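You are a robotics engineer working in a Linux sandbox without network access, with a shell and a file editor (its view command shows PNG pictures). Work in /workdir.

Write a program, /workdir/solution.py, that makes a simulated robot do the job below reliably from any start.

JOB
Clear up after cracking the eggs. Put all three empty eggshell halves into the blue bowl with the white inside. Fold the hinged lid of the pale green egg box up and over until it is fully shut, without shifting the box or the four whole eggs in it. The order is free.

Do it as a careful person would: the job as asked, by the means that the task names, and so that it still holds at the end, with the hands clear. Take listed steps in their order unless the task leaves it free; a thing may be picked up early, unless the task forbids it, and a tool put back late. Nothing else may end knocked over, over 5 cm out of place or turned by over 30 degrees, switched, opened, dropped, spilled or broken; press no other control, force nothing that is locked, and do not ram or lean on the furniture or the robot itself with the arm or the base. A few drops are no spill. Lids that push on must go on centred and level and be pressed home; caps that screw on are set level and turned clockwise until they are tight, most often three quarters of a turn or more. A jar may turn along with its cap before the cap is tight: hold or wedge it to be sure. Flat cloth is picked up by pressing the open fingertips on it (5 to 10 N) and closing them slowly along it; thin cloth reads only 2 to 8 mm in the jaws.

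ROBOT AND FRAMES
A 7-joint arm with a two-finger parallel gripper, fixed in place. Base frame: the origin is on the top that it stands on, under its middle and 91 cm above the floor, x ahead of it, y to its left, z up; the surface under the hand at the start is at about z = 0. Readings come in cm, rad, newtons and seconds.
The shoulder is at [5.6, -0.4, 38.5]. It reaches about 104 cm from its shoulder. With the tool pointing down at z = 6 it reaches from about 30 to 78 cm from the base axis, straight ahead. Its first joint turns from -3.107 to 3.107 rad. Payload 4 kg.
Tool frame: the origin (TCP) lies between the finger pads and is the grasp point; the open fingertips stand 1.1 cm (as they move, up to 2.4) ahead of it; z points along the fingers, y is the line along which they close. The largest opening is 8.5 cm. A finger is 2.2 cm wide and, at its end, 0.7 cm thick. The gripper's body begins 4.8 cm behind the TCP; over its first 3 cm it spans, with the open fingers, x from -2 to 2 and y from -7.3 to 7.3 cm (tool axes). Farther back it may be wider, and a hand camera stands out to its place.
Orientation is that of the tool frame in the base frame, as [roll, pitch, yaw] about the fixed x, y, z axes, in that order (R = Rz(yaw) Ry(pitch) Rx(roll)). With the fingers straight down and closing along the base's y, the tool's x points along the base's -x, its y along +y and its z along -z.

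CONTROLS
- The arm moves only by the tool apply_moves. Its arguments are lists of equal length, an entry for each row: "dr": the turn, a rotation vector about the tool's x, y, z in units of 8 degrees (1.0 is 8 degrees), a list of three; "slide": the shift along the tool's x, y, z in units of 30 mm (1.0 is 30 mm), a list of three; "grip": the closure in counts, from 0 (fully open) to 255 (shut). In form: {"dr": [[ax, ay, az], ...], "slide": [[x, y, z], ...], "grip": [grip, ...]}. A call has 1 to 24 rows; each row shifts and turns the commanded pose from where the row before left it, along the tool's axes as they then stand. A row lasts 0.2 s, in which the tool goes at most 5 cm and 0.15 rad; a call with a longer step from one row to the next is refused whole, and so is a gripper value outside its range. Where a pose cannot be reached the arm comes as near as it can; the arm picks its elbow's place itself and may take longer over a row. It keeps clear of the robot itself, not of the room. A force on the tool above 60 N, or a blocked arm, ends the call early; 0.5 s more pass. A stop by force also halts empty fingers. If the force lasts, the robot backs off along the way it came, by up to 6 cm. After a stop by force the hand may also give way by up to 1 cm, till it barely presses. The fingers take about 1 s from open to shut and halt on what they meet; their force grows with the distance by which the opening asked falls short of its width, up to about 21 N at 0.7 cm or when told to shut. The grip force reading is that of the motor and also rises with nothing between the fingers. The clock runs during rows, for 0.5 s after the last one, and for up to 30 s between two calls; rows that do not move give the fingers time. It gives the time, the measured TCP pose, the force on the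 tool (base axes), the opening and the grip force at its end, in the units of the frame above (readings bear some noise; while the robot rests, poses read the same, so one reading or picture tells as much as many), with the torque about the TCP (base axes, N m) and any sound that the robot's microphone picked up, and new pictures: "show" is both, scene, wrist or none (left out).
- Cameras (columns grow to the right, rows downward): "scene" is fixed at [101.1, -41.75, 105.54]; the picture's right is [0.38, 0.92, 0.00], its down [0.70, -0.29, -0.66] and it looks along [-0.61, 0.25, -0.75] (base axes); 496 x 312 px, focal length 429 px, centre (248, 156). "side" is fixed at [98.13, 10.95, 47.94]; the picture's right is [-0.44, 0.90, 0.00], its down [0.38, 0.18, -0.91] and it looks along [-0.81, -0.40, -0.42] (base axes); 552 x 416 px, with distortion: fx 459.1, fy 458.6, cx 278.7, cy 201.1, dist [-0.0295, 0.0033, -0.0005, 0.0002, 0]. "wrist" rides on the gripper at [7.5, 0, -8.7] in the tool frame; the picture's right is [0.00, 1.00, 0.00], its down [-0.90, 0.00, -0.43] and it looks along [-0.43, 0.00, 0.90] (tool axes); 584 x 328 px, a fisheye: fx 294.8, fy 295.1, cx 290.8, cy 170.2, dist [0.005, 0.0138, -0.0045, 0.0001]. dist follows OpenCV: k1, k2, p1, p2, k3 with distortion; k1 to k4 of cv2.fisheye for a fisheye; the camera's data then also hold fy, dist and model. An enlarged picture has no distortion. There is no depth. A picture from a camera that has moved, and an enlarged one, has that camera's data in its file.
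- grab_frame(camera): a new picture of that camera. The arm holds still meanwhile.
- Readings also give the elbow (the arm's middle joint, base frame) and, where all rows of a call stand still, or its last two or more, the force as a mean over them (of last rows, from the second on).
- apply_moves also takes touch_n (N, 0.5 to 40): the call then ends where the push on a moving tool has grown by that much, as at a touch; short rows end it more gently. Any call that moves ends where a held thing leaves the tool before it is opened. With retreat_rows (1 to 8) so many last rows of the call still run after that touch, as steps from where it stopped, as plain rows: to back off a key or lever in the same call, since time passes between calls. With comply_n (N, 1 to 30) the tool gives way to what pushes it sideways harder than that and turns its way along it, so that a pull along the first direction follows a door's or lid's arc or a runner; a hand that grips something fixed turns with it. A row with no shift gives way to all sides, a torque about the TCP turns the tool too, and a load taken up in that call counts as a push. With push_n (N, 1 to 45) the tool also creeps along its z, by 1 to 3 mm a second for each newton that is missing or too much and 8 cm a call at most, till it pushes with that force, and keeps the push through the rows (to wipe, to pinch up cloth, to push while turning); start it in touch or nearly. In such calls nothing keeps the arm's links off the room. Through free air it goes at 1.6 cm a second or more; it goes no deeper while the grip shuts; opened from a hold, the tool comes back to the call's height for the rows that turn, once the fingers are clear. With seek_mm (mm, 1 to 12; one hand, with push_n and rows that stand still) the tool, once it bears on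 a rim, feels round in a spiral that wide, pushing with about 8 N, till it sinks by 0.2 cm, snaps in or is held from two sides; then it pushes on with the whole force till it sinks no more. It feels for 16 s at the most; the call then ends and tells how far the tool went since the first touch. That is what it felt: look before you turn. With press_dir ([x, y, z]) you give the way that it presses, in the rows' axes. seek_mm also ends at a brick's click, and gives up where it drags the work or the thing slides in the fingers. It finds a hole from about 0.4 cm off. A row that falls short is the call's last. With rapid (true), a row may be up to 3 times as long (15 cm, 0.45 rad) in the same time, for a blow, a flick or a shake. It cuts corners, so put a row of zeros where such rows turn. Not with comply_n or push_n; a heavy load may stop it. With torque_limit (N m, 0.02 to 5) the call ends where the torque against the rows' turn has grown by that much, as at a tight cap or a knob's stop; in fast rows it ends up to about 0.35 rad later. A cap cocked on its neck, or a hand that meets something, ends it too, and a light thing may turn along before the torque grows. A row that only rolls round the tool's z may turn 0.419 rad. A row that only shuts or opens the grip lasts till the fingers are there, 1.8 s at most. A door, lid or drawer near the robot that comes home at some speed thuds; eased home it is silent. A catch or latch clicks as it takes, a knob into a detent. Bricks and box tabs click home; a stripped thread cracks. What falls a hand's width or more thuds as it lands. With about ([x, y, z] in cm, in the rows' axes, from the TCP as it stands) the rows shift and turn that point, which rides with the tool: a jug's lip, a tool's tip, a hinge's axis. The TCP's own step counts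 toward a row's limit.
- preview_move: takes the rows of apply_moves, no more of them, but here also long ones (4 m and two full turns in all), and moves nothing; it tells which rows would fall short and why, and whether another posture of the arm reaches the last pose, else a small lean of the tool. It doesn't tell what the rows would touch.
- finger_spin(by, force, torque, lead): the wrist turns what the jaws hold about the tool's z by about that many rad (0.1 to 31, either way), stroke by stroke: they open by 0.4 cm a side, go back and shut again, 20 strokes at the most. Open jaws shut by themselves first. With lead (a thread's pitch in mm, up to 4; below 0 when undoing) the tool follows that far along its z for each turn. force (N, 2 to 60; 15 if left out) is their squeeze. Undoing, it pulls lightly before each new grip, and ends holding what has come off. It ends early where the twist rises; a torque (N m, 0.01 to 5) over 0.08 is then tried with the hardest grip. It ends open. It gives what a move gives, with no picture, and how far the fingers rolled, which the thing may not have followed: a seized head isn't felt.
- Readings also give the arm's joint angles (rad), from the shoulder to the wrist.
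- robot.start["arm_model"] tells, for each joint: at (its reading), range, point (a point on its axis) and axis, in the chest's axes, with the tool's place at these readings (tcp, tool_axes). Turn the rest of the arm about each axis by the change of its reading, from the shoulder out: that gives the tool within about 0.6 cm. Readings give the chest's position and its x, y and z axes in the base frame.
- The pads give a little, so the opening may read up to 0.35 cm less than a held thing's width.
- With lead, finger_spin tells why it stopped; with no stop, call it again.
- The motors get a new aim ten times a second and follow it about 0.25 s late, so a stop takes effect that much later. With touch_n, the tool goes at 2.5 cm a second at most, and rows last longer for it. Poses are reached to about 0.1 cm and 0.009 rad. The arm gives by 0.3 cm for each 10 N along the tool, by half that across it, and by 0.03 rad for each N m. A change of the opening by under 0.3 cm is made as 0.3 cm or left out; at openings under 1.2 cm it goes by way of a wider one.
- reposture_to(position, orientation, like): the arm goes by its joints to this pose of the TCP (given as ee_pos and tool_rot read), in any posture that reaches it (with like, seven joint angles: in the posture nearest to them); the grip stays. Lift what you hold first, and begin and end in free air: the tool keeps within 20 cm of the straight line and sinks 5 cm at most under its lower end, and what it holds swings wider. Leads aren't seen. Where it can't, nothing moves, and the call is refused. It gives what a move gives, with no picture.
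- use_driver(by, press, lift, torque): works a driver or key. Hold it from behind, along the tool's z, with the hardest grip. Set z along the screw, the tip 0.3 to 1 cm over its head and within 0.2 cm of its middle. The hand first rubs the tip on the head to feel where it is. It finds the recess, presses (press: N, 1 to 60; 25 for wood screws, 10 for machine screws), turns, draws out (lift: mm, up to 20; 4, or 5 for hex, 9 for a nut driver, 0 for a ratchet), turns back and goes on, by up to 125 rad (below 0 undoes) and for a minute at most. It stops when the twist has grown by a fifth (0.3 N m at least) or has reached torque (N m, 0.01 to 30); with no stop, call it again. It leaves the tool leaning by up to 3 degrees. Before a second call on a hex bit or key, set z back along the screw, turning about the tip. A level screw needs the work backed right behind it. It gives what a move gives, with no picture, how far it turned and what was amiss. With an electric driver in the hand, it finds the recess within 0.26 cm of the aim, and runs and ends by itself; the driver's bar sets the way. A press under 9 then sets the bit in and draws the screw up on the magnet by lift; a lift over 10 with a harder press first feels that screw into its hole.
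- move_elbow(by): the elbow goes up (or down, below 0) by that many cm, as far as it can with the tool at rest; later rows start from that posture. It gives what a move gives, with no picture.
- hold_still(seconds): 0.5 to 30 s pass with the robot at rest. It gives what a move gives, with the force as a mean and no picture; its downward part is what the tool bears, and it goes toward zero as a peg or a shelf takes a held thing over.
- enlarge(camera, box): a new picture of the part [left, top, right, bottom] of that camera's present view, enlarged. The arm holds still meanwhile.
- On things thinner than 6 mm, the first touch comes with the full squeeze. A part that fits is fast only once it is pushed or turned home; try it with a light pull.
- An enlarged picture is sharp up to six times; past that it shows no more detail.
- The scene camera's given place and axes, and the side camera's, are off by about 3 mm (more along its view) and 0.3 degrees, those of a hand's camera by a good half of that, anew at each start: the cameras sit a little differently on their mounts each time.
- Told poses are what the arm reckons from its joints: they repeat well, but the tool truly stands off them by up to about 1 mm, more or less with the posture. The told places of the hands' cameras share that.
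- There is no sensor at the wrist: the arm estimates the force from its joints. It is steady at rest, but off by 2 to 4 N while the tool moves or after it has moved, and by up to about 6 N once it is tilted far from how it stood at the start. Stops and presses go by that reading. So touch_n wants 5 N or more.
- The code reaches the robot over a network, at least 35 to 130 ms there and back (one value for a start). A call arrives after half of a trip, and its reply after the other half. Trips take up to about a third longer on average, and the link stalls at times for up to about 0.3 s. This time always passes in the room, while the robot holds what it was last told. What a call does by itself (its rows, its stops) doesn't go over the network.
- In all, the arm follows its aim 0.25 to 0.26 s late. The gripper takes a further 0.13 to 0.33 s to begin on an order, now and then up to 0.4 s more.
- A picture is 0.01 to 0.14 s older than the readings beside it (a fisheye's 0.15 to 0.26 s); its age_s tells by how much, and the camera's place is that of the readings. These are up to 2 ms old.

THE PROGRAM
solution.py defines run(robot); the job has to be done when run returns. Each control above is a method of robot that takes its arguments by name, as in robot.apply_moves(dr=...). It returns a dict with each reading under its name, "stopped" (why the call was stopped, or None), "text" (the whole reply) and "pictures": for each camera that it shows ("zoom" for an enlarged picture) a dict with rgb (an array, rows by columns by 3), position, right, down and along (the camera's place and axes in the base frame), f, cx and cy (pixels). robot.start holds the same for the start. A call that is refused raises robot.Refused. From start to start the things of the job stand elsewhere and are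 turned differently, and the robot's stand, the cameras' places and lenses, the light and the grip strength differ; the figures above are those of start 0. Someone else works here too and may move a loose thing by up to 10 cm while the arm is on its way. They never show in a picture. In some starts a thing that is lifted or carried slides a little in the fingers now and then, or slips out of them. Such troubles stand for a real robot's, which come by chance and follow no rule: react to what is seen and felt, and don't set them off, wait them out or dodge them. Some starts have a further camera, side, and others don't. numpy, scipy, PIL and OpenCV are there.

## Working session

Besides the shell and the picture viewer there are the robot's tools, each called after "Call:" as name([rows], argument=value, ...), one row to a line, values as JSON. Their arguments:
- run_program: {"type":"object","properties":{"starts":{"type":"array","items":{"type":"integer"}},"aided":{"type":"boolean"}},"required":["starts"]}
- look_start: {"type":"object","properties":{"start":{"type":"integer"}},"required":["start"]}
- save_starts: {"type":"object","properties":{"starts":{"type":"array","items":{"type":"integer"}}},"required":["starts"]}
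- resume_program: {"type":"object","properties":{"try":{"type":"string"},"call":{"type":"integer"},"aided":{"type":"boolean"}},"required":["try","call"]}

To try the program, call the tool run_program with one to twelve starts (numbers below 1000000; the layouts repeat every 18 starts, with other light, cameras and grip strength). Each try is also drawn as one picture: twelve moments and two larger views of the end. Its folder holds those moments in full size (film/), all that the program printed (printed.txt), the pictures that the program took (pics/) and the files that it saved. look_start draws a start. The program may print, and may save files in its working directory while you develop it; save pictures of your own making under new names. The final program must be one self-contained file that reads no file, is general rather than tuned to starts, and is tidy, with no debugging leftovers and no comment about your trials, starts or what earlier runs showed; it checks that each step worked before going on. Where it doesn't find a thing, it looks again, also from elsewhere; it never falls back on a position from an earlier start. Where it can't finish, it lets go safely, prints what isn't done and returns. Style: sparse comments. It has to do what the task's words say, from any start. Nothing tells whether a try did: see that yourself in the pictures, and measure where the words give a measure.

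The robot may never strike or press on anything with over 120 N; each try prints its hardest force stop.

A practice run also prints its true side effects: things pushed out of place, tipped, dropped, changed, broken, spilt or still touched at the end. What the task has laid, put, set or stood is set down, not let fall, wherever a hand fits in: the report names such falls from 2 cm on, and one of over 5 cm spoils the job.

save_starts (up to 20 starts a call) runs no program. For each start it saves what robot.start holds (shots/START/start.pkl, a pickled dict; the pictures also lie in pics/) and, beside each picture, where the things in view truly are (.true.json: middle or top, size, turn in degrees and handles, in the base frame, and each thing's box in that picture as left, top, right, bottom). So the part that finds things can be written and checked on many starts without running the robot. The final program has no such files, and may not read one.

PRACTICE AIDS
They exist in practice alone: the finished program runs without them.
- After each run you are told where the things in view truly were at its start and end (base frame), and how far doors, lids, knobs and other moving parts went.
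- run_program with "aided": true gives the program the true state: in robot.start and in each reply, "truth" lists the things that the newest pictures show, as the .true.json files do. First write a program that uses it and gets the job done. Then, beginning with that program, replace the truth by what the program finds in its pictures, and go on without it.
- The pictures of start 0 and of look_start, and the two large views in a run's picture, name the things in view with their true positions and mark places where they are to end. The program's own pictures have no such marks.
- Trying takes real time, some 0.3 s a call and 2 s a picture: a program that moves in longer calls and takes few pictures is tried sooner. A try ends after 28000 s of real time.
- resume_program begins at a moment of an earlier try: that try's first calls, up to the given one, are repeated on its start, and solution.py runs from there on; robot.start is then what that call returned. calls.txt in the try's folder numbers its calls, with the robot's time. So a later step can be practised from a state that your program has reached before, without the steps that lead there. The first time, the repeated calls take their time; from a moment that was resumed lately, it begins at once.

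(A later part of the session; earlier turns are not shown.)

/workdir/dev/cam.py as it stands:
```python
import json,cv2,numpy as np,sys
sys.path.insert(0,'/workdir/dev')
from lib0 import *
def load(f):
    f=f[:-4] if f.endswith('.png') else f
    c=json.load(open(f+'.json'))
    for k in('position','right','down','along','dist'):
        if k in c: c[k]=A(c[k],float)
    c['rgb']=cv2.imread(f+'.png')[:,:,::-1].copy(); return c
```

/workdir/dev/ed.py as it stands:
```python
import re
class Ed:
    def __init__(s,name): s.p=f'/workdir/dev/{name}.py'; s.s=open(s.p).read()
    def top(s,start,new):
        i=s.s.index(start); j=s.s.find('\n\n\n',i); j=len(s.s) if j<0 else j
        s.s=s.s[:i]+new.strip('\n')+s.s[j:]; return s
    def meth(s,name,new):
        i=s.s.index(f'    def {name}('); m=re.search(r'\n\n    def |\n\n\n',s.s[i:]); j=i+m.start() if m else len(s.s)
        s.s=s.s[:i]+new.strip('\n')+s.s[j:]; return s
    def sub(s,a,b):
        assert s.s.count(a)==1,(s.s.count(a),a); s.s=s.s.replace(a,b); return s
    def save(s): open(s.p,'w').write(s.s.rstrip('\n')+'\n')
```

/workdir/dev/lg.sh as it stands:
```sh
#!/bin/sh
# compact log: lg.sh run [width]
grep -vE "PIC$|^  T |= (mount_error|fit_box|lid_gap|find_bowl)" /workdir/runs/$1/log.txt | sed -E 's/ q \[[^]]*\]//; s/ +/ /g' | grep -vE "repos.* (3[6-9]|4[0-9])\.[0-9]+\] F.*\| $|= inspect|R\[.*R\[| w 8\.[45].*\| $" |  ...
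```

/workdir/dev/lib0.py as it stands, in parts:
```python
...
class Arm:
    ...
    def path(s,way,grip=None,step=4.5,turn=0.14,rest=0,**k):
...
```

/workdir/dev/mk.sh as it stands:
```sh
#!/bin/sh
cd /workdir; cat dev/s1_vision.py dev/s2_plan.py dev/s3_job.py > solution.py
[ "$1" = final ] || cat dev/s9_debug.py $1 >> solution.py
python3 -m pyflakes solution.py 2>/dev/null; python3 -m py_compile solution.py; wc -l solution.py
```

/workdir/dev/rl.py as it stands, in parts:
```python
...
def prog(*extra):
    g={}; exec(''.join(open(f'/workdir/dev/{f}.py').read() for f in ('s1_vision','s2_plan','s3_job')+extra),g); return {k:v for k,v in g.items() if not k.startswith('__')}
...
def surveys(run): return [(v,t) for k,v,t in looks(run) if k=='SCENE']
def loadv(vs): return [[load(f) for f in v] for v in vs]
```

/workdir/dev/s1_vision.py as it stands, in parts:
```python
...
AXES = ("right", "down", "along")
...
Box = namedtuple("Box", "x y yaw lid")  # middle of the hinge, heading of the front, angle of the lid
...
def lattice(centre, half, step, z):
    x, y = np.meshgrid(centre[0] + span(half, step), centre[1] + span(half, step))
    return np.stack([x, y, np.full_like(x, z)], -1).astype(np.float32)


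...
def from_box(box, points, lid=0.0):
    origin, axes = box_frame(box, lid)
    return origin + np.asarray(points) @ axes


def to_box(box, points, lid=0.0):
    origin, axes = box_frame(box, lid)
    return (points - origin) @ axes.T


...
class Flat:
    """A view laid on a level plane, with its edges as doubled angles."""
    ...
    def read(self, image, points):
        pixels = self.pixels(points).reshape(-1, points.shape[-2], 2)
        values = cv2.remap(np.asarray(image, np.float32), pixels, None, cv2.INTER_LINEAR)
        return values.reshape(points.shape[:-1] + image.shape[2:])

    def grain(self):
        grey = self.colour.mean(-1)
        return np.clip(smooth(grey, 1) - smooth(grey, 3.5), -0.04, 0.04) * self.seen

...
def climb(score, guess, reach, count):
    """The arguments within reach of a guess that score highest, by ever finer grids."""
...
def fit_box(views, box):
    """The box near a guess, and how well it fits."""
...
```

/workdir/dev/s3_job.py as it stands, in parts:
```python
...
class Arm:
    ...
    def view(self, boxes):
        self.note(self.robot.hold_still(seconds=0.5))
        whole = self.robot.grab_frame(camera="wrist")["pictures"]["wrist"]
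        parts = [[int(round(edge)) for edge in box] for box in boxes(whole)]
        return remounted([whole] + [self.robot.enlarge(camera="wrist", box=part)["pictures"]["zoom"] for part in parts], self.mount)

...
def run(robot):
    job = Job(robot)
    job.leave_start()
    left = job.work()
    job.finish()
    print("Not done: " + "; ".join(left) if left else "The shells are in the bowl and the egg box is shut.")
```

```bash
cd /workdir/dev && cat > t15.py <<'EOF'
from rl import *
from multiprocessing import Pool
import time
G=prog(); globals().update(G)
def mo(view,error):
    axes=np.array([view[0][a] for a in AXES])
    return np.float32(error[:3]@axes),np.float32(Rotation.from_rotvec(np.radians(error[3:])@axes).as_matrix())
def rem(view,error):
    shift,turn=mo(view,error)
    return [dict(p,position=p["position"]+shift,**{a:turn@p[a] for a in AXES}) for p in view]
def job(run):
    vs,T=surveys(run)[0]; views=loadv(vs); centre=(24,-18); out=run[9:]
    flats,points=[Flat(v,centre,41,.12,0.) for v in views],lattice(centre,40,.3,0)
    grains=[f.grain() for f in flats]
    def seen(error): return np.array([f.read(g,f.eye+(points-f.eye-s)@t) for f,g,(s,t) in zip(flats,grains,[mo(v,error) for v in views])])
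    def match(e):
        s=seen(e); return float((s[1:]*s[:-1]).sum()+(s[2:]*s[:-2]).sum())
    g=climb(lambda tr:[match(t) for t in tr],np.zeros(6),(.75,.75,0,0,0,0),5)
    for name,idx in (('4',[0,1,2,5]),('6',[0,1,2,3,4,5])):
        t0=time.time(); P=np.eye(6)[idx]; n=len(idx)
        r=minimize(lambda e:-match(e@P),g[idx],method='Nelder-Mead',options=dict(initial_simplex=g[idx]+.3*np.eye(n+1,n),xatol=.01,fatol=np.inf))
        e=r.x@P; errs=[]
        for p in [(45.7,-24,3.5),(20,-25,6.7),(20,0,2.6),(48,-5,5)]:
            p=np.array(p); 
        V=[rem(v,e) for v in views]; t=[x for x in T if x['name']=='egg box'][0]
        tb=Box(*t['centre'][:2],t['yaw']-90,0); b,f=fit_box(V,Box(*from_box(tb,(-5.3,0,0))[:2],tb.yaw,150))
        err=to_box(tb,np.array([b.x,b.y,3.5]))+[5.3,0,0]
        out+=f'\n  {name} e{e} n{r.nfev} {time.time()-t0:.0f}s m{-r.fun:.2f} box{err[:2]}'
    return out
if __name__=='__main__':
    for o in Pool(2).map(job,[os.path.basename(d) for d in sorted(glob.glob('/workdir/runs/%s_*'%sys.argv[1]))]): print(o)
EOF
python3 t15.py 024
```

```text
1019
  4 e[ 0.12 -0.05 -0.46  0.    0.    0.23] n97 3s m218.85 box[-0.15 -0.37]
  6 e[ 0.24  0.06 -0.48  0.12 -0.13  0.21] n130 3s m220.43 box[-0.15 -0.37]
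1020
  4 e[ 0.03  0.01  0.44  0.    0.   -0.05] n65 2s m215.60 box[-0.08 -0.05]
  6 e[-0.1  -0.    0.44 -0.01  0.13 -0.06] n173 4s m217.03 box[-0.08 -0.03]
1021
  4 e[-0.06 -0.38 -0.56  0.    0.    0.03] n93 2s m220.34 box[ 0.   -0.17]
  6 e[ 0.04 -0.22 -0.55  0.17 -0.09  0.04] n127 3s m220.85 box[ 0.   -0.17]
36
  4 e[ 0.23  0.31  0.26  0.    0.   -0.12] n68 2s m210.35 box[-0.12 -0.23]
  6 e[ 0.04  0.22  0.27 -0.1   0.19 -0.12] n181 5s m212.98 box[-0.12 -0.23]
41
  4 e[-0.15  0.15  0.32  0.    0.    0.4 ] n88 3s m218.84 box[-0.09  0.03]
  6 e[-0.01  0.07  0.31 -0.08 -0.14  0.41] n132 4s m220.45 box[-0.09  0.  ]
43
  4 e[ 0.1   0.04  0.25  0.    0.   -0.11] n69 2s m193.50 box[ 0.04 -0.  ]
  6 e[ 0.09  0.01  0.24 -0.03 -0.   -0.13] n116 3s m193.55 box[ 0.06 -0.01]
```

```bash
cd /workdir/dev && cat > /tmp/edit4.py <<'EOF'
import sys; sys.path.insert(0,'/workdir/dev')
from ed import Ed
e=Ed('s1_vision')
e.sub('''sits off by an error: along its three axes, and about the last."""''','''sits off by an error: along its three axes, then about them."""''')
e.sub("np.radians(error[3]) * axes[2]","np.radians(error[3:]) @ axes")
e.sub("Flat(view, centre, 31, 0.12, 0.0) for view in views], lattice(centre, 30, 0.3, 0)","Flat(view, centre, 41, 0.12, 0.0) for view in views], lattice(centre, 40, 0.3, 0)")
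e.sub("np.zeros(4), (0.75, 0.75, 0, 0), 7)","np.zeros(6), (0.75, 0.75, 0, 0, 0, 0), 5)")
e.sub("np.eye(5, 4)","np.eye(7, 6)")
e.save()
e=Ed('s3_job')
e.sub("np.zeros(4)","np.zeros(6)")
e.save()
EOF
python3 /tmp/edit4.py && ./mk.sh; for r in 023_start1019 022_start36 023_start1021; do ./lg.sh $r 100 | grep -B1 -E "egg shell .* 1[89]\.[0-9]*\]" | head -8; echo; done
```

```text
927 solution.py
224 apply 5 t 230.9 [45.58, -7.64, 21.13] F [-0.6, -0.7, -2.6] w 3.93 17.4 | 
 ~ egg shell [45.7 -7.7 19.3] 1
--
225 apply 2 t 232.0 [40.45, -10.59, 21.01] F [1.6, 0.2, 0.6] w 3.93 17.3 | 
 ~ egg shell [ 40.6 -10.7 19.2] 1
--
550 apply 6 t 525.7 [25.03, -38.15, 21.0] F [0.7, 0.2, -1.0] w 3.89 17.6 | 
 ~ egg shell [ 26.1 -38.6 18.9] 79

185 repos 0 t 207.5 [18.84, -22.63, 20.98] F [2.4, -1.0, 1.3] w 3.92 18.6 | 
 ~ egg shell [ 18.8 -22.5 18.9] 7
--
256 apply 6 t 280.2 [19.27, -14.62, 20.99] F [-0.7, 0.6, 0.9] w 3.92 18.6 | 
 ~ egg shell [ 19.2 -14.3 19.4] 1
--
257 repos 0 t 284.4 [22.96, -22.53, 20.97] F [1.3, 0.3, 0.5] w 3.92 18.9 | 
 ~ egg shell [ 23. -22.7 19.4] 18

224 apply 5 t 230.1 [41.15, -12.28, 21.03] F [0.1, 0.5, 0.8] w 3.89 17.1 | 
 ~ egg shell [ 41.4 -12.6 19.3] 9
--
225 apply 3 t 231.5 [33.9, -16.19, 20.93] F [1.8, -0.1, -0.2] w 3.89 17.4 | 
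 ~ egg shell [ 34.2 -16.5 19.2] 8
--
310 repos 0 t 310.5 [16.26, -25.89, 20.97] F [1.1, 1.7, -1.2] w 3.97 19.4 | 
 ~ egg shell [ 16.4 -26.3 18.9] 49
```

Call:
run_program(starts=[2000,3001,4010,5013,6002,7013,80021,90003,123457,654323])

```text
start 2000: the program ran to its end; ended at 606 s after 387 calls; force stops 0; side effects: none; picture: runs/025_start2000/film.png
truly, at the start (base frame, cm): egg shell middle [51.9, -6.5, 3.7], turned 122.0 degrees; egg bowl middle [20.3, -23.3, 3.4], turned -40.0 degrees; egg shell middle [24.2, 0.2, 1.3], turned -128.0 degrees; egg shell middle [35.5, -5.7, 1.4], turned -57.0 degrees; egg box lid middle [39.8, -24.0, 4.1], turned to 150.0 degrees (shut 0.0, open 150.0); cane syrup bottle flip lid middle [20.4, -42.0, 17.1], turned to -0.0 degrees (shut 0.0, open 150.0); cane syrup bottle middle [20.5, -42.0, 8.3], turned -100.0 degrees; measuring jug middle [34.0, -45.0, 7.3], turned 20.0 degrees; kitchen roll middle [24.0, -59.0, 11.5], turned 180.0 degrees; lid middle [49.0, -60.0, 9.5], turned -170.0 degrees; dial middle [52.0, -42.0, 4.8], turned to 0.0 degrees (shut 0.0, open 355.0); egg middle [48.5, -29.1, 3.2], turned 144.0 degrees; egg middle [48.5, -24.0, 3.1], turned -95.0 degrees; kitchen timer middle [52.0, -42.0, 1.7], turned -150.0 degrees
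truly, at the end (base frame, cm): egg shell middle [18.9, -21.1, 2.3], turned 116.0 degrees; egg bowl middle [20.3, -23.3, 3.4], turned -40.0 degrees; egg shell middle [22.4, -23.0, 2.1], turned 49.0 degrees; egg shell middle [19.2, -25.4, 2.2], turned 71.0 degrees; egg box lid middle [51.0, -24.0, 5.9], turned to -0.0 degrees (shut 0.0, open 150.0); waffle iron lid middle [55.0, 21.5, 19.5], turned to 122.0 degrees (shut 0.0, open 122.0); dishcloth middle [49.8, 10.1, 2.8], its own corners [[57.8, 17.1, 2.5], [42.8, 17.8, 2.5], [42.5, 17.2, 3.1], [57.5, 16.9, 3.1]], 53% lying open; paper towel middle [32.9, 23.3, 0.0], its own corners [[38.5, 38.2, 0.0], [23.7, 36.2, 0.0], [27.3, 8.5, 0.0], [42.2, 10.5, 0.0]], 100% lying open; batter ladle middle [20.3, 23.5, 3.0], turned -90.0 degrees; cutting board middle [51.5, 3.8, 1.1], turned 178.0 degrees
truly, parts that move: egg box lid turns from 0 (shut) to 150 (open) degrees: 150 at the start, -0 to 150 on the way, -0 at the end; cane syrup bottle flip lid turns from 0 (shut) to 150 (open) degrees: -0 at the start, -0 to -0 on the way, -0 at the end; dial turns from 0 (shut) to 355 (open) degrees: 0 at the start, 0 to 0 on the way, 0 at the end; waffle iron lid turns from 0 (shut) to 122 (open) degrees: 122 at the start, 122 to 122 on the way, 122 at the end
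The shells are in the bowl and the egg box is shut.

start 3001: the program ran to its end; ended at 621 s after 386 calls; force stops 0; side effects: none; picture: runs/025_start3001/film.png
truly, at the start (base frame, cm): egg shell middle [41.5, -12.5, 3.7], turned 31.0 degrees; egg bowl middle [16.7, -26.9, 3.4], turned 70.0 degrees; egg shell middle [16.5, -11.1, 1.3], turned 18.0 degrees; egg shell middle [26.4, -5.8, 1.4], turned -172.0 degrees; egg box lid middle [34.9, -29.0, 4.1], turned to 150.0 degrees (shut 0.0, open 150.0); waffle iron lid middle [50.0, 16.2, 19.5], turned to 122.0 degrees (shut 0.0, open 122.0); dishcloth middle [44.8, 5.1, 2.8], its own corners [[52.8, 12.1, 2.5], [37.8, 12.8, 2.5], [37.4, 12.2, 3.1], [52.5, 11.9, 3.1]], 53% lying open; cutting board middle [46.5, -1.2, 1.1], turned 178.0 degrees; waffle iron cord middle [64.7, 2.4, 0.5]; waffle iron plug middle [71.5, -19.7, 6.2], turned 180.0 degrees; paper towel middle [27.9, 18.3, 0.0], its own corners [[33.5, 33.2, 0.0], [18.6, 31.2, 0.0], [22.3, 3.5, 0.0], [37.2, 5.5, 0.0]], 100% lying open; egg middle [48.5, -29.0, 3.2], turned -155.0 degrees; waffle iron middle [50.0, 39.2, 4.7], turned 180.0 degrees; egg middle [43.5, -29.0, 3.1], turned -95.0 degrees; egg box middle [46.0, -29.0, 1.7], turned 90.0 degrees
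truly, at the end (base frame, cm): egg shell middle [16.0, -24.8, 2.3], turned 15.0 degrees; egg bowl middle [16.7, -26.9, 3.4], turned 71.0 degrees; egg shell middle [15.4, -28.7, 2.1], turned 112.0 degrees; egg shell middle [19.0, -27.5, 2.3], turned 44.0 degrees; egg box lid middle [46.0, -29.0, 5.9], turned to -0.0 degrees (shut 0.0, open 150.0); waffle iron lid middle [50.0, 16.2, 19.5], turned to 122.0 degrees (shut 0.0, open 122.0); dishcloth middle [44.8, 5.1, 2.8], its own corners [[52.8, 12.1, 2.5], [37.8, 12.8, 2.5], [37.4, 12.2, 3.1], [52.5, 11.9, 3.1]], 53% lying open; paper towel middle [27.9, 18.3, 0.0], its own corners [[33.5, 33.2, 0.0], [18.6, 31.2, 0.0], [22.3, 3.5, 0.0], [37.2, 5.5, 0.0]], 100% lying open; cutting board middle [46.5, -1.2, 1.1], turned 178.0 degrees; batter ladle middle [15.3, 18.5, 3.0], turned -90.0 degrees; waffle iron middle [50.0, 39.2, 4.7], turned 180.0 degrees
truly, parts that move: egg box lid turns from 0 (shut) to 150 (open) degrees: 150 at the start, -0 to 150 on the way, -0 at the end; waffle iron lid turns from 0 (shut) to 122 (open) degrees: 122 at the start, 122 to 122 on the way, 122 at the end; cane syrup bottle flip lid turns from 0 (shut) to 150 (open) degrees: -0 at the start, -0 to -0 on the way, -0 at the end; dial turns from 0 (shut) to 355 (open) degrees: 0 at the start, 0 to 0 on the way, 0 at the end
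The shells are in the bowl and the egg box is shut.

start 4010: the program ran to its end; ended at 609 s after 384 calls; force stops 0; side effects: none; picture: runs/025_start4010/film.png
truly, at the start (base frame, cm): egg shell middle [48.4, -6.8, 3.7], turned -81.0 degrees; egg bowl middle [22.0, -24.0, 3.4], turned -59.0 degrees; egg shell middle [17.5, 6.6, 1.3], turned -144.0 degrees; egg shell middle [18.9, -9.6, 1.4], turned 71.0 degrees; egg box lid middle [39.8, -24.0, 4.1], turned to 150.0 degrees (shut 0.0, open 150.0); cane syrup bottle flip lid middle [20.4, -42.0, 17.1], turned to -0.0 degrees (shut 0.0, open 150.0); cane syrup bottle middle [20.5, -42.0, 8.3], turned -100.0 degrees; kitchen roll middle [24.0, -59.0, 11.5], turned 180.0 degrees; measuring jug middle [34.0, -45.0, 7.3], turned 20.0 degrees
truly, at the end (base frame, cm): egg shell middle [20.6, -21.9, 2.3], turned -111.0 degrees; egg bowl middle [22.0, -24.0, 3.4], turned -59.0 degrees; egg shell middle [24.1, -24.0, 2.1], turned 11.0 degrees; egg shell middle [20.5, -25.7, 2.3], turned 158.0 degrees; egg box lid middle [51.0, -24.0, 5.9], turned to -0.0 degrees (shut 0.0, open 150.0); waffle iron lid middle [55.0, 21.5, 19.5], turned to 122.0 degrees (shut 0.0, open 122.0); dishcloth middle [49.8, 10.1, 2.8], its own corners [[57.8, 17.1, 2.5], [42.8, 17.8, 2.5], [42.4, 17.2, 3.1], [57.5, 16.9, 3.1]], 53% lying open; paper towel middle [32.9, 23.3, 0.0], its own corners [[38.5, 38.2, 0.0], [23.7, 36.2, 0.0], [27.3, 8.5, 0.0], [42.2, 10.5, 0.0]], 100% lying open; batter ladle middle [20.3, 23.5, 3.0], turned -90.0 degrees; cutting board middle [51.5, 3.8, 1.1], turned 178.0 degrees
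truly, parts that move: egg box lid turns from 0 (shut) to 150 (open) degrees: 150 at the start, -0 to 150 on the way, -0 at the end; cane syrup bottle flip lid turns from 0 (shut) to 150 (open) degrees: -0 at the start, -0 to -0 on the way, -0 at the end; dial turns from 0 (shut) to 355 (open) degrees: 0 at the start, 0 to 0 on the way, 0 at the end; waffle iron lid turns from 0 (shut) to 122 (open) degrees: 122 at the start, 122 to 122 on the way, 122 at the end
The shells are in the bowl and the egg box is shut.

start 5013: the simulator could not run this start; take another

start 6002: the program ran to its end; ended at 660 s after 384 calls; force stops 0; side effects: none; picture: runs/025_start6002/film.png
truly, at the start (base frame, cm): egg shell middle [45.2, -2.6, 3.7], turned -117.0 degrees; egg bowl middle [22.9, -23.3, 3.4], turned 28.0 degrees; egg shell middle [24.5, 1.9, 1.3], turned -112.0 degrees; egg shell middle [19.9, -5.5, 1.4], turned -69.0 degrees; egg box lid middle [39.8, -24.0, 4.1], turned to 150.0 degrees (shut 0.0, open 150.0); egg middle [48.5, -24.0, 3.1], turned -95.0 degrees; egg middle [53.5, -24.0, 3.2], turned -155.0 degrees; egg middle [48.5, -29.1, 3.2], turned 144.0 degrees; egg middle [53.4, -29.1, 3.1], turned 85.0 degrees; egg box middle [51.0, -24.0, 1.7], turned 90.0 degrees; dial middle [52.0, -42.0, 4.8], turned to 0.0 degrees (shut 0.0, open 355.0); waffle iron plug middle [76.5, -14.7, 6.2], turned 180.0 degrees; kitchen timer middle [52.0, -42.0, 1.7], turned -150.0 degrees; cutting board middle [51.5, 3.8, 1.1], turned 178.0 degrees; measuring jug middle [34.0, -45.0, 7.3], turned 20.0 degrees; cane syrup bottle flip lid middle [20.4, -42.0, 17.1], turned to -0.0 degrees (shut 0.0, open 150.0)
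truly, at the end (base frame, cm): egg shell middle [21.4, -21.2, 2.3], turned 157.0 degrees; egg bowl middle [22.9, -23.3, 3.4], turned 28.0 degrees; egg shell middle [22.2, -25.7, 2.1], turned -67.0 degrees; egg shell middle [25.0, -22.8, 2.2], turned 135.0 degrees; egg box lid middle [51.0, -24.0, 5.9], turned to -0.0 degrees (shut 0.0, open 150.0); waffle iron lid middle [55.0, 21.5, 19.5], turned to 122.0 degrees (shut 0.0, open 122.0); dishcloth middle [49.8, 10.1, 2.8], its own corners [[57.8, 17.1, 2.5], [42.8, 17.8, 2.5], [42.4, 17.2, 3.1], [57.5, 16.9, 3.1]], 53% lying open; paper towel middle [32.9, 23.3, 0.0], its own corners [[38.5, 38.2, 0.0], [23.7, 36.2, 0.0], [27.3, 8.5, 0.0], [42.2, 10.5, 0.0]], 100% lying open; batter ladle middle [20.3, 23.5, 3.0], turned -90.0 degrees; cutting board middle [51.5, 3.8, 1.1], turned 178.0 degrees
truly, parts that move: egg box lid turns from 0 (shut) to 150 (open) degrees: 150 at the start, -0 to 150 on the way, -0 at the end; dial turns from 0 (shut) to 355 (open) degrees: 0 at the start, 0 to 0 on the way, 0 at the end; cane syrup bottle flip lid turns from 0 (shut) to 150 (open) degrees: -0 at the start, -0 to -0 on the way, -0 at the end; waffle iron lid turns from 0 (shut) to 122 (open) degrees: 122 at the start, 122 to 122 on the way, 122 at the end
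The shells are in the bowl and the egg box is shut.

start 7013: the program ran to its end; ended at 645 s after 385 calls; force stops 0; side effects: none; picture: runs/025_start7013/film.png
truly, at the start (base frame, cm): egg shell middle [45.8, -7.7, 3.7], turned 129.0 degrees; egg bowl middle [25.1, -21.3, 3.4], turned 6.0 degrees; egg shell middle [32.2, -8.5, 1.3], turned -108.0 degrees; egg shell middle [20.4, 1.5, 1.4], turned 144.0 degrees; egg box lid middle [39.8, -24.0, 4.1], turned to 150.0 degrees (shut 0.0, open 150.0); waffle iron lid middle [55.0, 21.5, 19.5], turned to 122.0 degrees (shut 0.0, open 122.0); cutting board middle [51.5, 3.8, 1.1], turned 178.0 degrees; dishcloth middle [49.8, 10.1, 2.8], its own corners [[57.8, 17.1, 2.5], [42.8, 17.8, 2.5], [42.4, 17.2, 3.1], [57.5, 16.9, 3.1]], 53% lying open; egg middle [53.5, -24.0, 3.2], turned -155.0 degrees; egg middle [48.5, -24.0, 3.1], turned -95.0 degrees; waffle iron cord middle [69.3, 7.4, 0.5]; waffle iron plug middle [76.5, -14.7, 6.2], turned 180.0 degrees; egg box middle [51.0, -24.0, 1.7], turned 90.0 degrees; egg middle [53.4, -29.1, 3.1], turned 85.0 degrees; egg middle [48.5, -29.1, 3.2], turned 144.0 degrees
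truly, at the end (base frame, cm): egg shell middle [23.1, -19.7, 2.3], turned 124.0 degrees; egg bowl middle [25.1, -21.3, 3.4], turned 6.0 degrees; egg shell middle [27.0, -20.2, 2.1], turned 159.0 degrees; egg shell middle [24.6, -23.1, 2.3], turned -153.0 degrees; egg box lid middle [51.0, -24.0, 5.9], turned to -0.0 degrees (shut 0.0, open 150.0); waffle iron lid middle [55.0, 21.5, 19.5], turned to 122.0 degrees (shut 0.0, open 122.0); dishcloth middle [49.8, 10.1, 2.8], its own corners [[57.8, 17.1, 2.5], [42.8, 17.8, 2.5], [42.4, 17.2, 3.1], [57.5, 16.9, 3.1]], 53% lying open; paper towel middle [32.9, 23.3, 0.0], its own corners [[38.5, 38.2, 0.0], [23.7, 36.2, 0.0], [27.3, 8.5, 0.0], [42.2, 10.5, 0.0]], 100% lying open; batter ladle middle [20.3, 23.5, 3.0], turned -90.0 degrees; cutting board middle [51.5, 3.8, 1.1], turned 178.0 degrees
truly, parts that move: egg box lid turns from 0 (shut) to 150 (open) degrees: 150 at the start, -0 to 150 on the way, -0 at the end; waffle iron lid turns from 0 (shut) to 122 (open) degrees: 122 at the start, 122 to 122 on the way, 122 at the end; cane syrup bottle flip lid turns from 0 (shut) to 150 (open) degrees: -0 at the start, -0 to -0 on the way, -0 at the end; dial turns from 0 (shut) to 355 (open) degrees: 0 at the start, 0 to 0 on the way, 0 at the end
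The shells are in the bowl and the egg box is shut.

start 80021: the program ran to its end; ended at 616 s after 385 calls; force stops 0; side effects: none; picture: runs/025_start80021/film.png
truly, at the start (base frame, cm): egg shell middle [45.8, -7.7, 3.7], turned 129.0 degrees; egg bowl middle [25.1, -21.3, 3.4], turned 6.0 degrees; egg shell middle [32.2, -8.5, 1.3], turned -108.0 degrees; egg shell middle [20.4, 1.5, 1.4], turned 144.0 degrees; egg box lid middle [39.8, -24.0, 4.1], turned to 150.0 degrees (shut 0.0, open 150.0); egg middle [48.5, -24.0, 3.1], turned -95.0 degrees; egg middle [53.5, -24.0, 3.2], turned -155.0 degrees; egg box middle [51.0, -24.0, 1.7], turned 90.0 degrees; egg middle [48.5, -29.1, 3.2], turned 144.0 degrees; egg middle [53.4, -29.1, 3.1], turned 85.0 degrees; cutting board middle [51.5, 3.8, 1.1], turned 178.0 degrees; waffle iron plug middle [76.5, -14.7, 6.2], turned 180.0 degrees; dial middle [52.0, -42.0, 4.8], turned to 0.0 degrees (shut 0.0, open 355.0); dishcloth middle [49.8, 10.1, 2.8], its own corners [[57.8, 17.1, 2.5], [42.8, 17.8, 2.5], [42.4, 17.2, 3.1], [57.5, 16.9, 3.1]], 53% lying open; kitchen timer middle [52.0, -42.0, 1.7], turned -150.0 degrees; waffle iron lid middle [55.0, 21.5, 19.5], turned to 122.0 degrees (shut 0.0, open 122.0)
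truly, at the end (base frame, cm): egg shell middle [23.9, -19.2, 2.3], turned 120.0 degrees; egg bowl middle [25.1, -21.3, 3.4], turned 6.0 degrees; egg shell middle [24.1, -23.5, 2.1], turned 6.0 degrees; egg shell middle [27.5, -21.7, 2.2], turned -48.0 degrees; egg box lid middle [51.0, -24.0, 5.9], turned to -0.0 degrees (shut 0.0, open 150.0); cane syrup bottle flip lid middle [20.4, -42.0, 17.1], turned to -0.0 degrees (shut 0.0, open 150.0); cane syrup bottle middle [20.5, -42.0, 8.3], turned -100.0 degrees
truly, parts that move: egg box lid turns from 0 (shut) to 150 (open) degrees: 150 at the start, -0 to 150 on the way, -0 at the end; dial turns from 0 (shut) to 355 (open) degrees: 0 at the start, 0 to 0 on the way, 0 at the end; waffle iron lid turns from 0 (shut) to 122 (open) degrees: 122 at the start, 122 to 122 on the way, 122 at the end; cane syrup bottle flip lid turns from 0 (shut) to 150 (open) degrees: -0 at the start, -0 to -0 on the way, -0 at the end
The shells are in the bowl and the egg box is shut.

start 90003: the simulator could not run this start; take another

start 123457: the program ran to its end; ended at 613 s after 387 calls; force stops 0; side effects: none; picture: runs/025_start123457/film.png
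truly, at the start (base frame, cm): egg shell middle [41.4, -12.5, 3.7], turned 31.0 degrees; egg bowl middle [16.7, -26.9, 3.4], turned 70.0 degrees; egg shell middle [16.5, -11.1, 1.3], turned 18.0 degrees; egg shell middle [26.4, -5.8, 1.4], turned -172.0 degrees; egg box lid middle [34.8, -29.0, 4.1], turned to 150.0 degrees (shut 0.0, open 150.0); cane syrup bottle flip lid middle [15.4, -47.0, 17.1], turned to -0.0 degrees (shut 0.0, open 150.0); measuring jug middle [29.0, -50.0, 7.3], turned 20.0 degrees; cane syrup bottle middle [15.5, -47.0, 8.3], turned -100.0 degrees; egg middle [43.5, -34.1, 3.2], turned 144.0 degrees; egg middle [43.5, -29.0, 3.1], turned -95.0 degrees; kitchen roll middle [19.0, -64.0, 11.5], turned 180.0 degrees; dial middle [47.0, -47.0, 4.8], turned to 0.0 degrees (shut 0.0, open 355.0); egg middle [48.4, -34.1, 3.1], turned 85.0 degrees; egg box middle [46.0, -29.0, 1.7], turned 90.0 degrees; egg middle [48.5, -29.0, 3.2], turned -155.0 degrees; kitchen timer middle [47.0, -47.0, 1.7], turned -150.0 degrees
truly, at the end (base frame, cm): egg shell middle [15.8, -25.1, 2.3], turned 11.0 degrees; egg bowl middle [16.7, -26.9, 3.4], turned 70.0 degrees; egg shell middle [18.6, -27.7, 2.1], turned -137.0 degrees; egg shell middle [15.1, -28.9, 2.3], turned -75.0 degrees; egg box lid middle [46.0, -29.0, 5.9], turned to -0.0 degrees (shut 0.0, open 150.0); waffle iron lid middle [50.0, 16.5, 19.5], turned to 122.0 degrees (shut 0.0, open 122.0); dishcloth middle [44.8, 5.1, 2.8], its own corners [[52.8, 12.1, 2.5], [37.8, 12.8, 2.5], [37.4, 12.2, 3.1], [52.5, 11.9, 3.1]], 53% lying open; paper towel middle [27.9, 18.3, 0.0], its own corners [[33.5, 33.2, 0.0], [18.7, 31.2, 0.0], [22.3, 3.5, 0.0], [37.2, 5.5, 0.0]], 100% lying open; cutting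 board middle [46.5, -1.2, 1.1], turned 178.0 degrees; batter ladle middle [15.3, 18.5, 3.0], turned -90.0 degrees; waffle iron middle [50.0, 39.5, 4.7], turned 180.0 degrees
truly, parts that move: egg box lid turns from 0 (shut) to 150 (open) degrees: 150 at the start, -0 to 150 on the way, -0 at the end; cane syrup bottle flip lid turns from 0 (shut) to 150 (open) degrees: -0 at the start, -0 to -0 on the way, -0 at the end; dial turns from 0 (shut) to 355 (open) degrees: 0 at the start, 0 to 0 on the way, 0 at the end; waffle iron lid turns from 0 (shut) to 122 (open) degrees: 122 at the start, 122 to 122 on the way, 122 at the end
The shells are in the bowl and the egg box is shut.

start 654323: the program ran to its end; ended at 634 s after 384 calls; force stops 0; side effects: none; picture: runs/025_start654323/film.png
truly, at the start (base frame, cm): egg shell middle [48.4, -1.8, 3.7], turned 148.0 degrees; egg bowl middle [19.4, -23.7, 3.4], turned -161.0 degrees; egg shell middle [22.8, -9.9, 1.3], turned 59.0 degrees; egg shell middle [16.8, -2.5, 1.4], turned -150.0 degrees; egg box lid middle [39.8, -24.0, 4.1], turned to 150.0 degrees (shut 0.0, open 150.0); cane syrup bottle flip lid middle [20.4, -42.0, 17.1], turned to -0.0 degrees (shut 0.0, open 150.0); measuring jug middle [34.0, -45.0, 7.3], turned 20.0 degrees; cane syrup bottle middle [20.5, -42.0, 8.3], turned -100.0 degrees; kitchen roll middle [24.0, -59.0, 11.5], turned 180.0 degrees; dial middle [52.0, -42.0, 4.8], turned to 0.0 degrees (shut 0.0, open 355.0); lid middle [49.0, -60.0, 9.5], turned -170.0 degrees; egg middle [48.5, -29.1, 3.2], turned 144.0 degrees; kitchen timer middle [52.0, -42.0, 1.7], turned -150.0 degrees; egg middle [48.5, -24.0, 3.1], turned -95.0 degrees; egg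 middle [53.4, -29.1, 3.1], turned 85.0 degrees; baking powder tin middle [49.0, -60.0, 5.0], turned -170.0 degrees
truly, at the end (base frame, cm): egg shell middle [17.7, -21.7, 2.3], turned 75.0 degrees; egg bowl middle [19.4, -23.7, 3.4], turned -161.0 degrees; egg shell middle [21.7, -23.4, 2.1], turned -49.0 degrees; egg shell middle [18.2, -25.6, 2.3], turned -66.0 degrees; egg box lid middle [51.0, -24.0, 5.9], turned to -0.0 degrees (shut 0.0, open 150.0); waffle iron lid middle [55.0, 21.5, 19.5], turned to 122.0 degrees (shut 0.0, open 122.0); dishcloth middle [49.8, 10.1, 2.8], its own corners [[57.8, 17.1, 2.5], [42.8, 17.8, 2.5], [42.4, 17.2, 3.1], [57.5, 16.9, 3.1]], 53% lying open; paper towel middle [32.9, 23.3, 0.0], its own corners [[38.5, 38.2, 0.0], [23.7, 36.2, 0.0], [27.3, 8.5, 0.0], [42.2, 10.5, 0.0]], 100% lying open; batter ladle middle [20.3, 23.5, 3.0], turned -90.0 degrees; cutting board middle [51.5, 3.8, 1.1], turned 178.0 degrees
truly, parts that move: egg box lid turns from 0 (shut) to 150 (open) degrees: 150 at the start, -0 to 150 on the way, -0 at the end; cane syrup bottle flip lid turns from 0 (shut) to 150 (open) degrees: -0 at the start, -0 to -0 on the way, -0 at the end; dial turns from 0 (shut) to 355 (open) degrees: 0 at the start, 0 to 0 on the way, 0 at the end; waffle iron lid turns from 0 (shut) to 122 (open) degrees: 122 at the start, 122 to 122 on the way, 122 at the end
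The shells are in the bowl and the egg box is shut.
```

```bash
cd /workdir
ls -d runs/025_* runs/022_*; ls runs/025_start5013 runs/025_start90003 runs/022_start40 2>&1 | head -20; grep -E "^[0-9]+ (repos|apply)" runs/025_start2000/log.txt | awk '{for(i=1;i<=NF;i++) if($i=="t"){t=$(i+1)}; if (t-p>6) print $1,$2,p,t; p=t}' | head -30; grep -h "mount_error" runs/025_start2000/log.txt; for d in runs/025_*; do echo $d $(grep "= inspect" $d/log.txt | awk '!s[$0]++' | sed 's/.*\]//' | tr '\n' ' ') $(grep lid_gap $d/log.txt | sed 's/.*lid_gap//' | tr '\n' ' ') $(grep -A14 "plan_lid 1" $d/log.txt | grep fit_box | head -1 | sed 's/  */ /g'); done
```

```text
runs/022_start36
runs/022_start37
runs/022_start41
runs/022_start42
runs/022_start43
runs/022_start46
runs/022_start53
runs/025_start123457
runs/025_start2000
runs/025_start3001
runs/025_start4010
runs/025_start5013
runs/025_start6002
runs/025_start654323
runs/025_start7013
runs/025_start80021
runs/025_start90003
ls: cannot access 'runs/022_start40': No such file or directory
runs/025_start5013:
log.txt
pics
printed.txt
solution.py

runs/025_start90003:
log.txt
pics
printed.txt
solution.py
2 repos 1.8 8.2
52 repos 46.6 63.9
114 repos 124.9 133.0
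119 apply 134.5 142.1
120 apply 142.1 148.3
125 repos 160.3 168.2
133 repos 173.6 179.8
139 repos 179.8 186.1
145 repos 186.1 192.3
151 repos 192.3 198.9
157 repos 198.9 205.0
163 repos 205.0 211.5
169 repos 211.5 217.6
175 repos 217.6 255.5
205 repos 299.9 306.1
211 repos 306.1 312.4
217 repos 312.4 318.8
223 repos 318.8 325.2
229 repos 325.2 331.6
235 repos 331.6 337.8
241 repos 337.8 344.0
247 repos 344.0 376.8
258 repos 393.2 400.5
267 repos 412.6 419.6
275 repos 425.0 431.6
281 repos 431.6 438.1
287 repos 438.1 444.3
293 repos 444.3 450.7
299 repos 450.7 457.1
305 repos 457.1 463.3
  = mount_error [-0.16 -0.    0.02  0.04  0.07  0.16]
  = mount_error [0. 0. 0. 0. 0. 0.]
  = mount_error [0. 0. 0. 0. 0. 0.]
  = mount_error [0. 0. 0. 0. 0. 0.]
  = mount_error [0. 0. 0. 0. 0. 0.]
runs/025_start123457 2.77 0.00 2.57 [-0.30 0.96] [0.30 0.95] [-0.50 0.96] [-0.30 0.98] = fit_box [B[ 40.47 -29.06 0.33 150. ] 0.64]
runs/025_start2000 0.00 2.78 2.67 [0.00 0.94] [0.50 0.96] [0.00 0.96] [0.00 0.96] = fit_box [B[ 45.66 -23.89 0.33 150. ] 0.67]
runs/025_start3001 0.00 2.89 2.57 [0.00 0.97] [0.00 0.98] [0.00 0.98] [-0.30 0.98] = fit_box [B[ 40.75 -28.83 0.33 150. ] 0.56]
runs/025_start4010 0.00 2.83 2.68 [-0.20 0.97] [-0.50 0.97] [-0.80 0.96] [0.00 0.96] = fit_box [B[ 45.72 -24.04 0.33 150. ] 0.70]
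runs/025_start5013
runs/025_start6002 0.00 2.81 2.66 [-0.80 0.96] [-0.60 0.97] [-1.20 0.95] [-0.50 0.97] = fit_box [B[ 45.7 -24.05 0.33 150. ] 0.69]
runs/025_start654323 0.00 2.83 2.60 [-0.50 0.96] [0.30 0.97] [-0.80 0.94] [-0.50 0.96] = fit_box [B[ 45.55 -23.85 0.33 150. ] 0.69]
runs/025_start7013 0.00 2.88 2.57 [0.30 0.96] [0.00 0.96] [0.30 0.99] [0.00 0.98] = fit_box [B[ 45.47 -23.86 0.33 150. ] 0.67]
runs/025_start80021 0.00 2.88 2.58 [0.30 0.98] [0.30 0.98] [0.50 0.97] [0.00 0.98] = fit_box [B[ 45.72 -23.92 0.33 150. ] 0.71]
runs/025_start90003
```

```bash
cd /workdir && for d in runs/025_start5013 runs/025_start90003; do wc -l $d/log.txt $d/printed.txt; ls $d/pics | wc -l; ls -la --time-style=full-iso $d | tail -5; tail -3 $d/log.txt | cut -c1-200; cat $d/printed.txt; done; ls -la --time-style=full-iso runs/025_start2000 | tail -8; sed -n '/^125 /,/^146 /p' runs/025_start2000/log.txt | grep repos | cut -c1-200; for d in runs/025_*; do head -40 $d/log.txt | grep mount_error | head -1; done
```

```text
  22 runs/025_start5013/log.txt
   0 runs/025_start5013/printed.txt
  22 total
70
drwxr-xr-x  2 agent agent  4096 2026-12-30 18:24:52.803658413 +0000 .link
-rw-r--r--  1 agent agent  1534 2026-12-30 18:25:32.163660073 +0000 log.txt
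drwxr-xr-x  2 agent agent  4096 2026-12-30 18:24:52.791926152 +0000 pics
-rw-r--r--  1 agent agent     0 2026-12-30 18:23:55.971842412 +0000 printed.txt
-rw-r--r--  1 agent agent 44376 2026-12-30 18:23:55.699715777 +0000 solution.py
  = mount_error [-0.15 -0.06  0.1  -0.06 -0.14  0.04]
  = fit_box [B[ 40.75 -29.     0.   150.  ] 0.83]
  = fit_box [B[  51.28  -28.81 -179.27  150.  ] 0.61]
  23 runs/025_start90003/log.txt
   0 runs/025_start90003/printed.txt
  23 total
70
drwxr-xr-x  2 agent agent  4096 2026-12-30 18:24:40.063657876 +0000 .link
-rw-r--r--  1 agent agent  1576 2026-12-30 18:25:27.827659890 +0000 log.txt
drwxr-xr-x  2 agent agent  4096 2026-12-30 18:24:40.055552163 +0000 pics
-rw-r--r--  1 agent agent     0 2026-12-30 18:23:44.429835226 +0000 printed.txt
-rw-r--r--  1 agent agent 44376 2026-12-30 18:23:44.141024160 +0000 solution.py
  = fit_box [B[ 45.5  -23.72   0.2  150.  ] 0.80]
  = fit_box [B[  55.97  -23.63 -179.47  150.  ] 0.59]
  = find_bowl [ 15.11 -23.08   6.7 ]
drwxr-xr-x 80 agent agent    4096 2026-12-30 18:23:56.395656034 +0000 ..
-rw-r--r--  1 agent agent    8466 1970-01-01 00:00:00.000000000 +0000 calls.txt
drwxr-xr-x  2 agent agent    4096 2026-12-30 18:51:32.159725871 +0000 film
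-rw-r--r--  1 agent agent 1714818 1970-01-01 00:00:00.000000000 +0000 film.png
-rw-r--r--  1 agent agent   21117 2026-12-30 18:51:03.655724669 +0000 log.txt
drwxr-xr-x  2 agent agent   20480 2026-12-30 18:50:36.511723524 +0000 pics
-rw-r--r--  1 agent agent      52 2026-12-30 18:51:03.655724669 +0000 printed.txt
-rw-r--r--  1 agent agent   44376 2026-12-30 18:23:33.073408683 +0000 solution.py
125 repos 0  t 168.2 [36.44, -14.06, 38.44] F [0.5, 1.0, -2.4] w 0.21 0.1 q [-0.43 -0.12  0.01  2.09 -0.01  0.85  0.01] |  
127 repos 0  t 173.6 [37.05, 13.19, 38.44] F [1.3, 0.7, -1.0] w 8.51 0.0 q [ 0.41 -0.1  -0.09  2.08  0.14  0.87 -0.46] |  
133 repos 0  t 179.8 [39.7, 0.0, 38.35] F [-0.2, -0.2, -0.8] w 8.51 0.1 q [-0.12 -0.1   0.01  2.08 -0.17  0.88  0.51] |  
139 repos 0  t 186.1 [38.58, -8.77, 38.41] F [0.1, 1.2, -1.1] w 8.51 0.1 q [-0.24 -0.1  -0.07  2.08  0.14  0.88 -0.47] |  
145 repos 0  t 192.3 [32.62, -20.73, 38.43] F [-0.8, 0.2, -2.7] w 8.51 0.1 q [-0.65 -0.1   0.11  2.08 -0.13  0.88  0.46] |  
151 repos 0  t 198.9 [26.33, -26.97, 38.41] F [-0.1, 0.7, -2.7] w 8.51 0.1 q [-0.78 -0.1   0.04  2.08  0.16  0.87 -0.49] |  
157 repos 0  t 205.0 [14.2, -32.73, 38.43] F [-0.6, 1.8, -0.3] w 8.51 0.1 q [-1.37 -0.1   0.06  2.08 -0.14  0.88  0.48] |  
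163 repos 0  t 211.5 [5.41, -33.71, 38.4] F [-1.7, 1.3, -0.9] w 8.51 0.1 q [-1.48 -0.1   0.    2.08  0.16  0.88 -0.49] |  
169 repos 0  t 217.6 [-7.71, -30.82, 38.39] F [-0.9, 1.5, -1.0] w 8.51 0.0 q [-1.99 -0.1   0.1   2.08 -0.15  0.88  0.48] |  
175 repos 0  t 255.5 [39.2, -4.63, 38.37] F [-1.3, -0.8, -0.1] w 8.51 0.1 q [-0.21 -0.11 -0.06  2.09 -0.01  0.85  0.  ] |  
177 repos 0  t 260.4 [51.92, -6.49, 20.91] F [0.4, 2.5, 1.1] w 6.23 0.1 q [-0.12  0.59  0.03  1.74 -0.02  0.81 -0.77] |  
186 repos 0  t 278.1 [19.71, -22.52, 20.99] F [-0.1, 0.8, -0.9] w 3.96 24.3 q [-1.    0.34  0.04  2.24 -0.01  0.71  0.02] |  
197 repos 0  t 294.8 [23.61, -28.55, 38.44] F [-1.7, 0.2, -0.3] w 4.81 0.1 q [-0.94 -0.12  0.07  2.1   0.02  0.85 -0.01] |  
199 repos 0  t 299.9 [-7.71, -30.82, 38.41] F [1.3, 0.3, -3.0] w 8.51 0.0 q [-2.01 -0.1   0.09  2.08 -0.15  0.88  0.49] |  
205 repos 0  t 306.1 [5.44, -33.71, 38.4] F [-0.5, 0.1, -2.4] w 8.51 0.1 q [-1.56 -0.09 -0.07  2.07  0.14  0.88 -0.47] |  
211 repos 0  t 312.4 [14.23, -32.68, 38.38] F [-1.7, 0.5, -2.3] w 8.51 0.1 q [-1.4  -0.1   0.03  2.08 -0.15  0.88  0.49] |  
217 repos 0  t 318.8 [26.31, -26.94, 38.4] F [-1.2, 0.5, -1.2] w 8.51 0.1 q [-0.84 -0.1  -0.02  2.08  0.15  0.88 -0.48] |  
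223 repos 0  t 325.2 [32.64, -20.75, 38.4] F [-0.5, 1.2, -1.4] w 8.51 0.0 q [-0.69 -0.1   0.08  2.08 -0.15  0.88  0.49] |  
229 repos 0  t 331.6 [38.58, -8.76, 38.39] F [1.0, -0.6, -2.0] w 8.51 0.0 q [-0.21 -0.09 -0.05  2.07  0.15  0.88 -0.48] |  
235 repos 0  t 337.8 [39.75, -0.01, 38.43] F [0.0, 0.1, -1.9] w 8.51 0.2 q [-0.08 -0.1   0.04  2.08 -0.16  0.88  0.5 ] |  
241 repos 0  t 344.0 [37.1, 13.19, 38.38] F [0.4, 0.8, -0.4] w 8.51 0.2 q [ 0.45 -0.09 -0.05  2.08  0.15  0.88 -0.47] |  
247 repos 0  t 376.8 [39.59, 0.58, 38.44] F [-0.2, 2.3, -0.7] w 8.51 0.0 q [ 0.04 -0.12  0.03  2.09  0.    0.85  0.  ] |  
249 repos 0  t 380.4 [26.22, 0.38, 21.0] F [-1.5, 1.0, -0.1] w 6.21 0.0 q [ 0.04  0.28  0.03  2.37 -0.01  0.7   0.01] |  
258 repos 0  t 400.5 [22.64, -23.15, 20.99] F [0.6, 0.7, -2.0] w 3.91 23.3 q [-0.93  0.29  0.03  2.3  -0.02  0.55 -2.13] |  
267 repos 0  t 419.6 [25.61, -27.2, 38.37] F [-0.6, 0.7, -2.6] w 4.81 0.0 q [-0.92 -0.12  0.03  2.1  -0.    0.85  0.01] |  
269 repos 0  t 425.0 [-7.73, -30.84, 38.4] F [-0.4, 1.3, -2.1] w 8.49 0.1 q [-2.01 -0.1   0.09  2.08 -0.15  0.88  0.49] |  
275 repos 0  t 431.6 [5.43, -33.77, 38.4] F [-1.9, 0.5, -2.5] w 8.49 0.2 q [-1.53 -0.1  -0.04  2.08  0.15  0.87 -0.48] |  
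281 repos 0  t 438.1 [14.21, -32.69, 38.4] F [-2.1, 1.4, -0.7] w 8.49 0.0 q [-1.37 -0.1   0.07  2.08 -0.15  0.88  0.49] |  
287 repos 0  t 444.3 [26.32, -26.96, 38.39] F [-0.9, 1.0, -1.1] w 8.49 0.1 q [-0.81 -0.09  0.01  2.08  0.16  0.88 -0.49] |  
293 repos 0  t 450.7 [32.61, -20.71, 38.39] F [-1.1, 0.4, -1.5] w 8.49 0.0 q [-0.66 -0.1   0.1   2.08 -0.14  0.88  0.47] |  
299 repos 0  t 457.1 [38.56, -8.78, 38.4] F [-0.3, 1.1, -0.6] w 8.49 0.0 q [-0.23 -0.1  -0.06  2.08  0.14  0.88 -0.46] |  
305 repos 0  t 463.3 [39.74, 0.04, 38.39] F [-0.4, -0.1, -1.5] w 8.49 0.0 q [-0.09 -0.1   0.02  2.08 -0.16  0.88  0.49] |  
311 repos 0  t 469.5 [37.07, 13.16, 38.41] F [-1.6, -0.1, -0.4] w 8.49 0.0 q [ 0.4  -0.1  -0.09  2.08  0.14  0.87 -0.46] |  
317 repos 0  t 488.5 [38.97, -6.24, 38.38] F [-0.3, 1.7, -1.4] w 8.49 0.0 q [-0.18 -0.11  0.01  2.09 -0.    0.85  0.01] |  
319 repos 0  t 493.9 [35.51, -5.57, 20.96] F [-0.4, 0.3, -1.9] w 6.21 0.1 q [-0.18  0.32  0.02  2.26 -0.01  0.57 -1.03] |  
328 repos 0  t 518.1 [19.21, -25.27, 20.96] F [-0.1, 0.3, -2.8] w 3.96 23.3 q [-1.13  0.29 -0.04  2.3   0.02  0.55  2.15] |  
337 repos 0  t 537.5 [21.28, -29.85, 38.42] F [0.2, -0.2, -2.3] w 4.81 0.1 q [-1.06 -0.12  0.03  2.09  0.01  0.86 -0.01] |  
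339 repos 0  t 542.5 [-7.69, -30.81, 38.38] F [-0.9, -0.4, -0.8] w 8.51 0.0 q [-2.02 -0.1   0.08  2.08 -0.15  0.88  0.49] |  
345 repos 0  t 548.8 [5.41, -33.7, 38.39] F [-1.5, 1.0, -2.0] w 8.51 0.0 q [-1.54 -0.1  -0.05  2.08  0.14  0.87 -0.47] |  
351 repos 0  t 555.0 [14.15, -32.71, 38.41] F [-0.2, 0.3, -0.9] w 8.51 0.0 q [-1.38 -0.1   0.06  2.08 -0.15  0.88  0.49] |  
357 repos 0  t 561.3 [26.25, -26.93, 38.41] F [-0.7, -0.4, -1.7] w 8.51 0.1 q [-0.84 -0.09 -0.03  2.08  0.16  0.88 -0.49] |  
363 repos 0  t 568.1 [32.56, -20.77, 38.41] F [-0.3, -0.9, -1.2] w 8.51 0.1 q [-0.69 -0.1   0.08  2.08 -0.15  0.88  0.49] |  
369 repos 0  t 574.3 [38.54, -8.73, 38.38] F [-0.4, -0.2, -1.6] w 8.51 0.1 q [-0.23 -0.1  -0.07  2.08  0.15  0.87 -0.48] |  
375 repos 0  t 580.5 [39.72, -0.0, 38.45] F [1.0, -0.7, -2.2] w 8.51 0.0 q [-0.09 -0.1   0.03  2.08 -0.16  0.88  0.5 ] |  
381 repos 0  t 586.7 [37.03, 13.14, 38.45] F [0.5, -0.8, -1.5] w 8.51 0.0 q [ 0.47 -0.1  -0.03  2.08  0.15  0.88 -0.47] |  
387 repos 0  t 605.9 [36.87, 13.04, 38.41] F [-1.2, -0.1, -1.3] w 8.51 0.0 q [ 0.39 -0.12 -0.01  2.09  0.    0.85 -0.  ] |  
  = mount_error [-0.05 -0.22 -0.21  0.13 -0.1   0.21]
  = mount_error [-0.16 -0.    0.02  0.04  0.07  0.16]
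  = mount_error [-0.53  0.29  0.21  0.01  0.25 -0.49]
  = mount_error [-0.01 -0.01  0.02  0.06 -0.02 -0.  ]
  = mount_error [-0.15 -0.06  0.1  -0.06 -0.14  0.04]
  = mount_error [ 0.15 -0.07 -0.19  0.03 -0.06  0.14]
  = mount_error [ 0.1  -0.23  0.03 -0.11  0.14  0.03]
  = mount_error [ 0.04  0.04  0.    0.03  0.1  -0.23]
  = mount_error [ 0.09  0.04 -0.45 -0.1  -0.11  0.25]
  = mount_error [-0.04 -0.04  0.45 -0.13 -0.14 -0.05]
```

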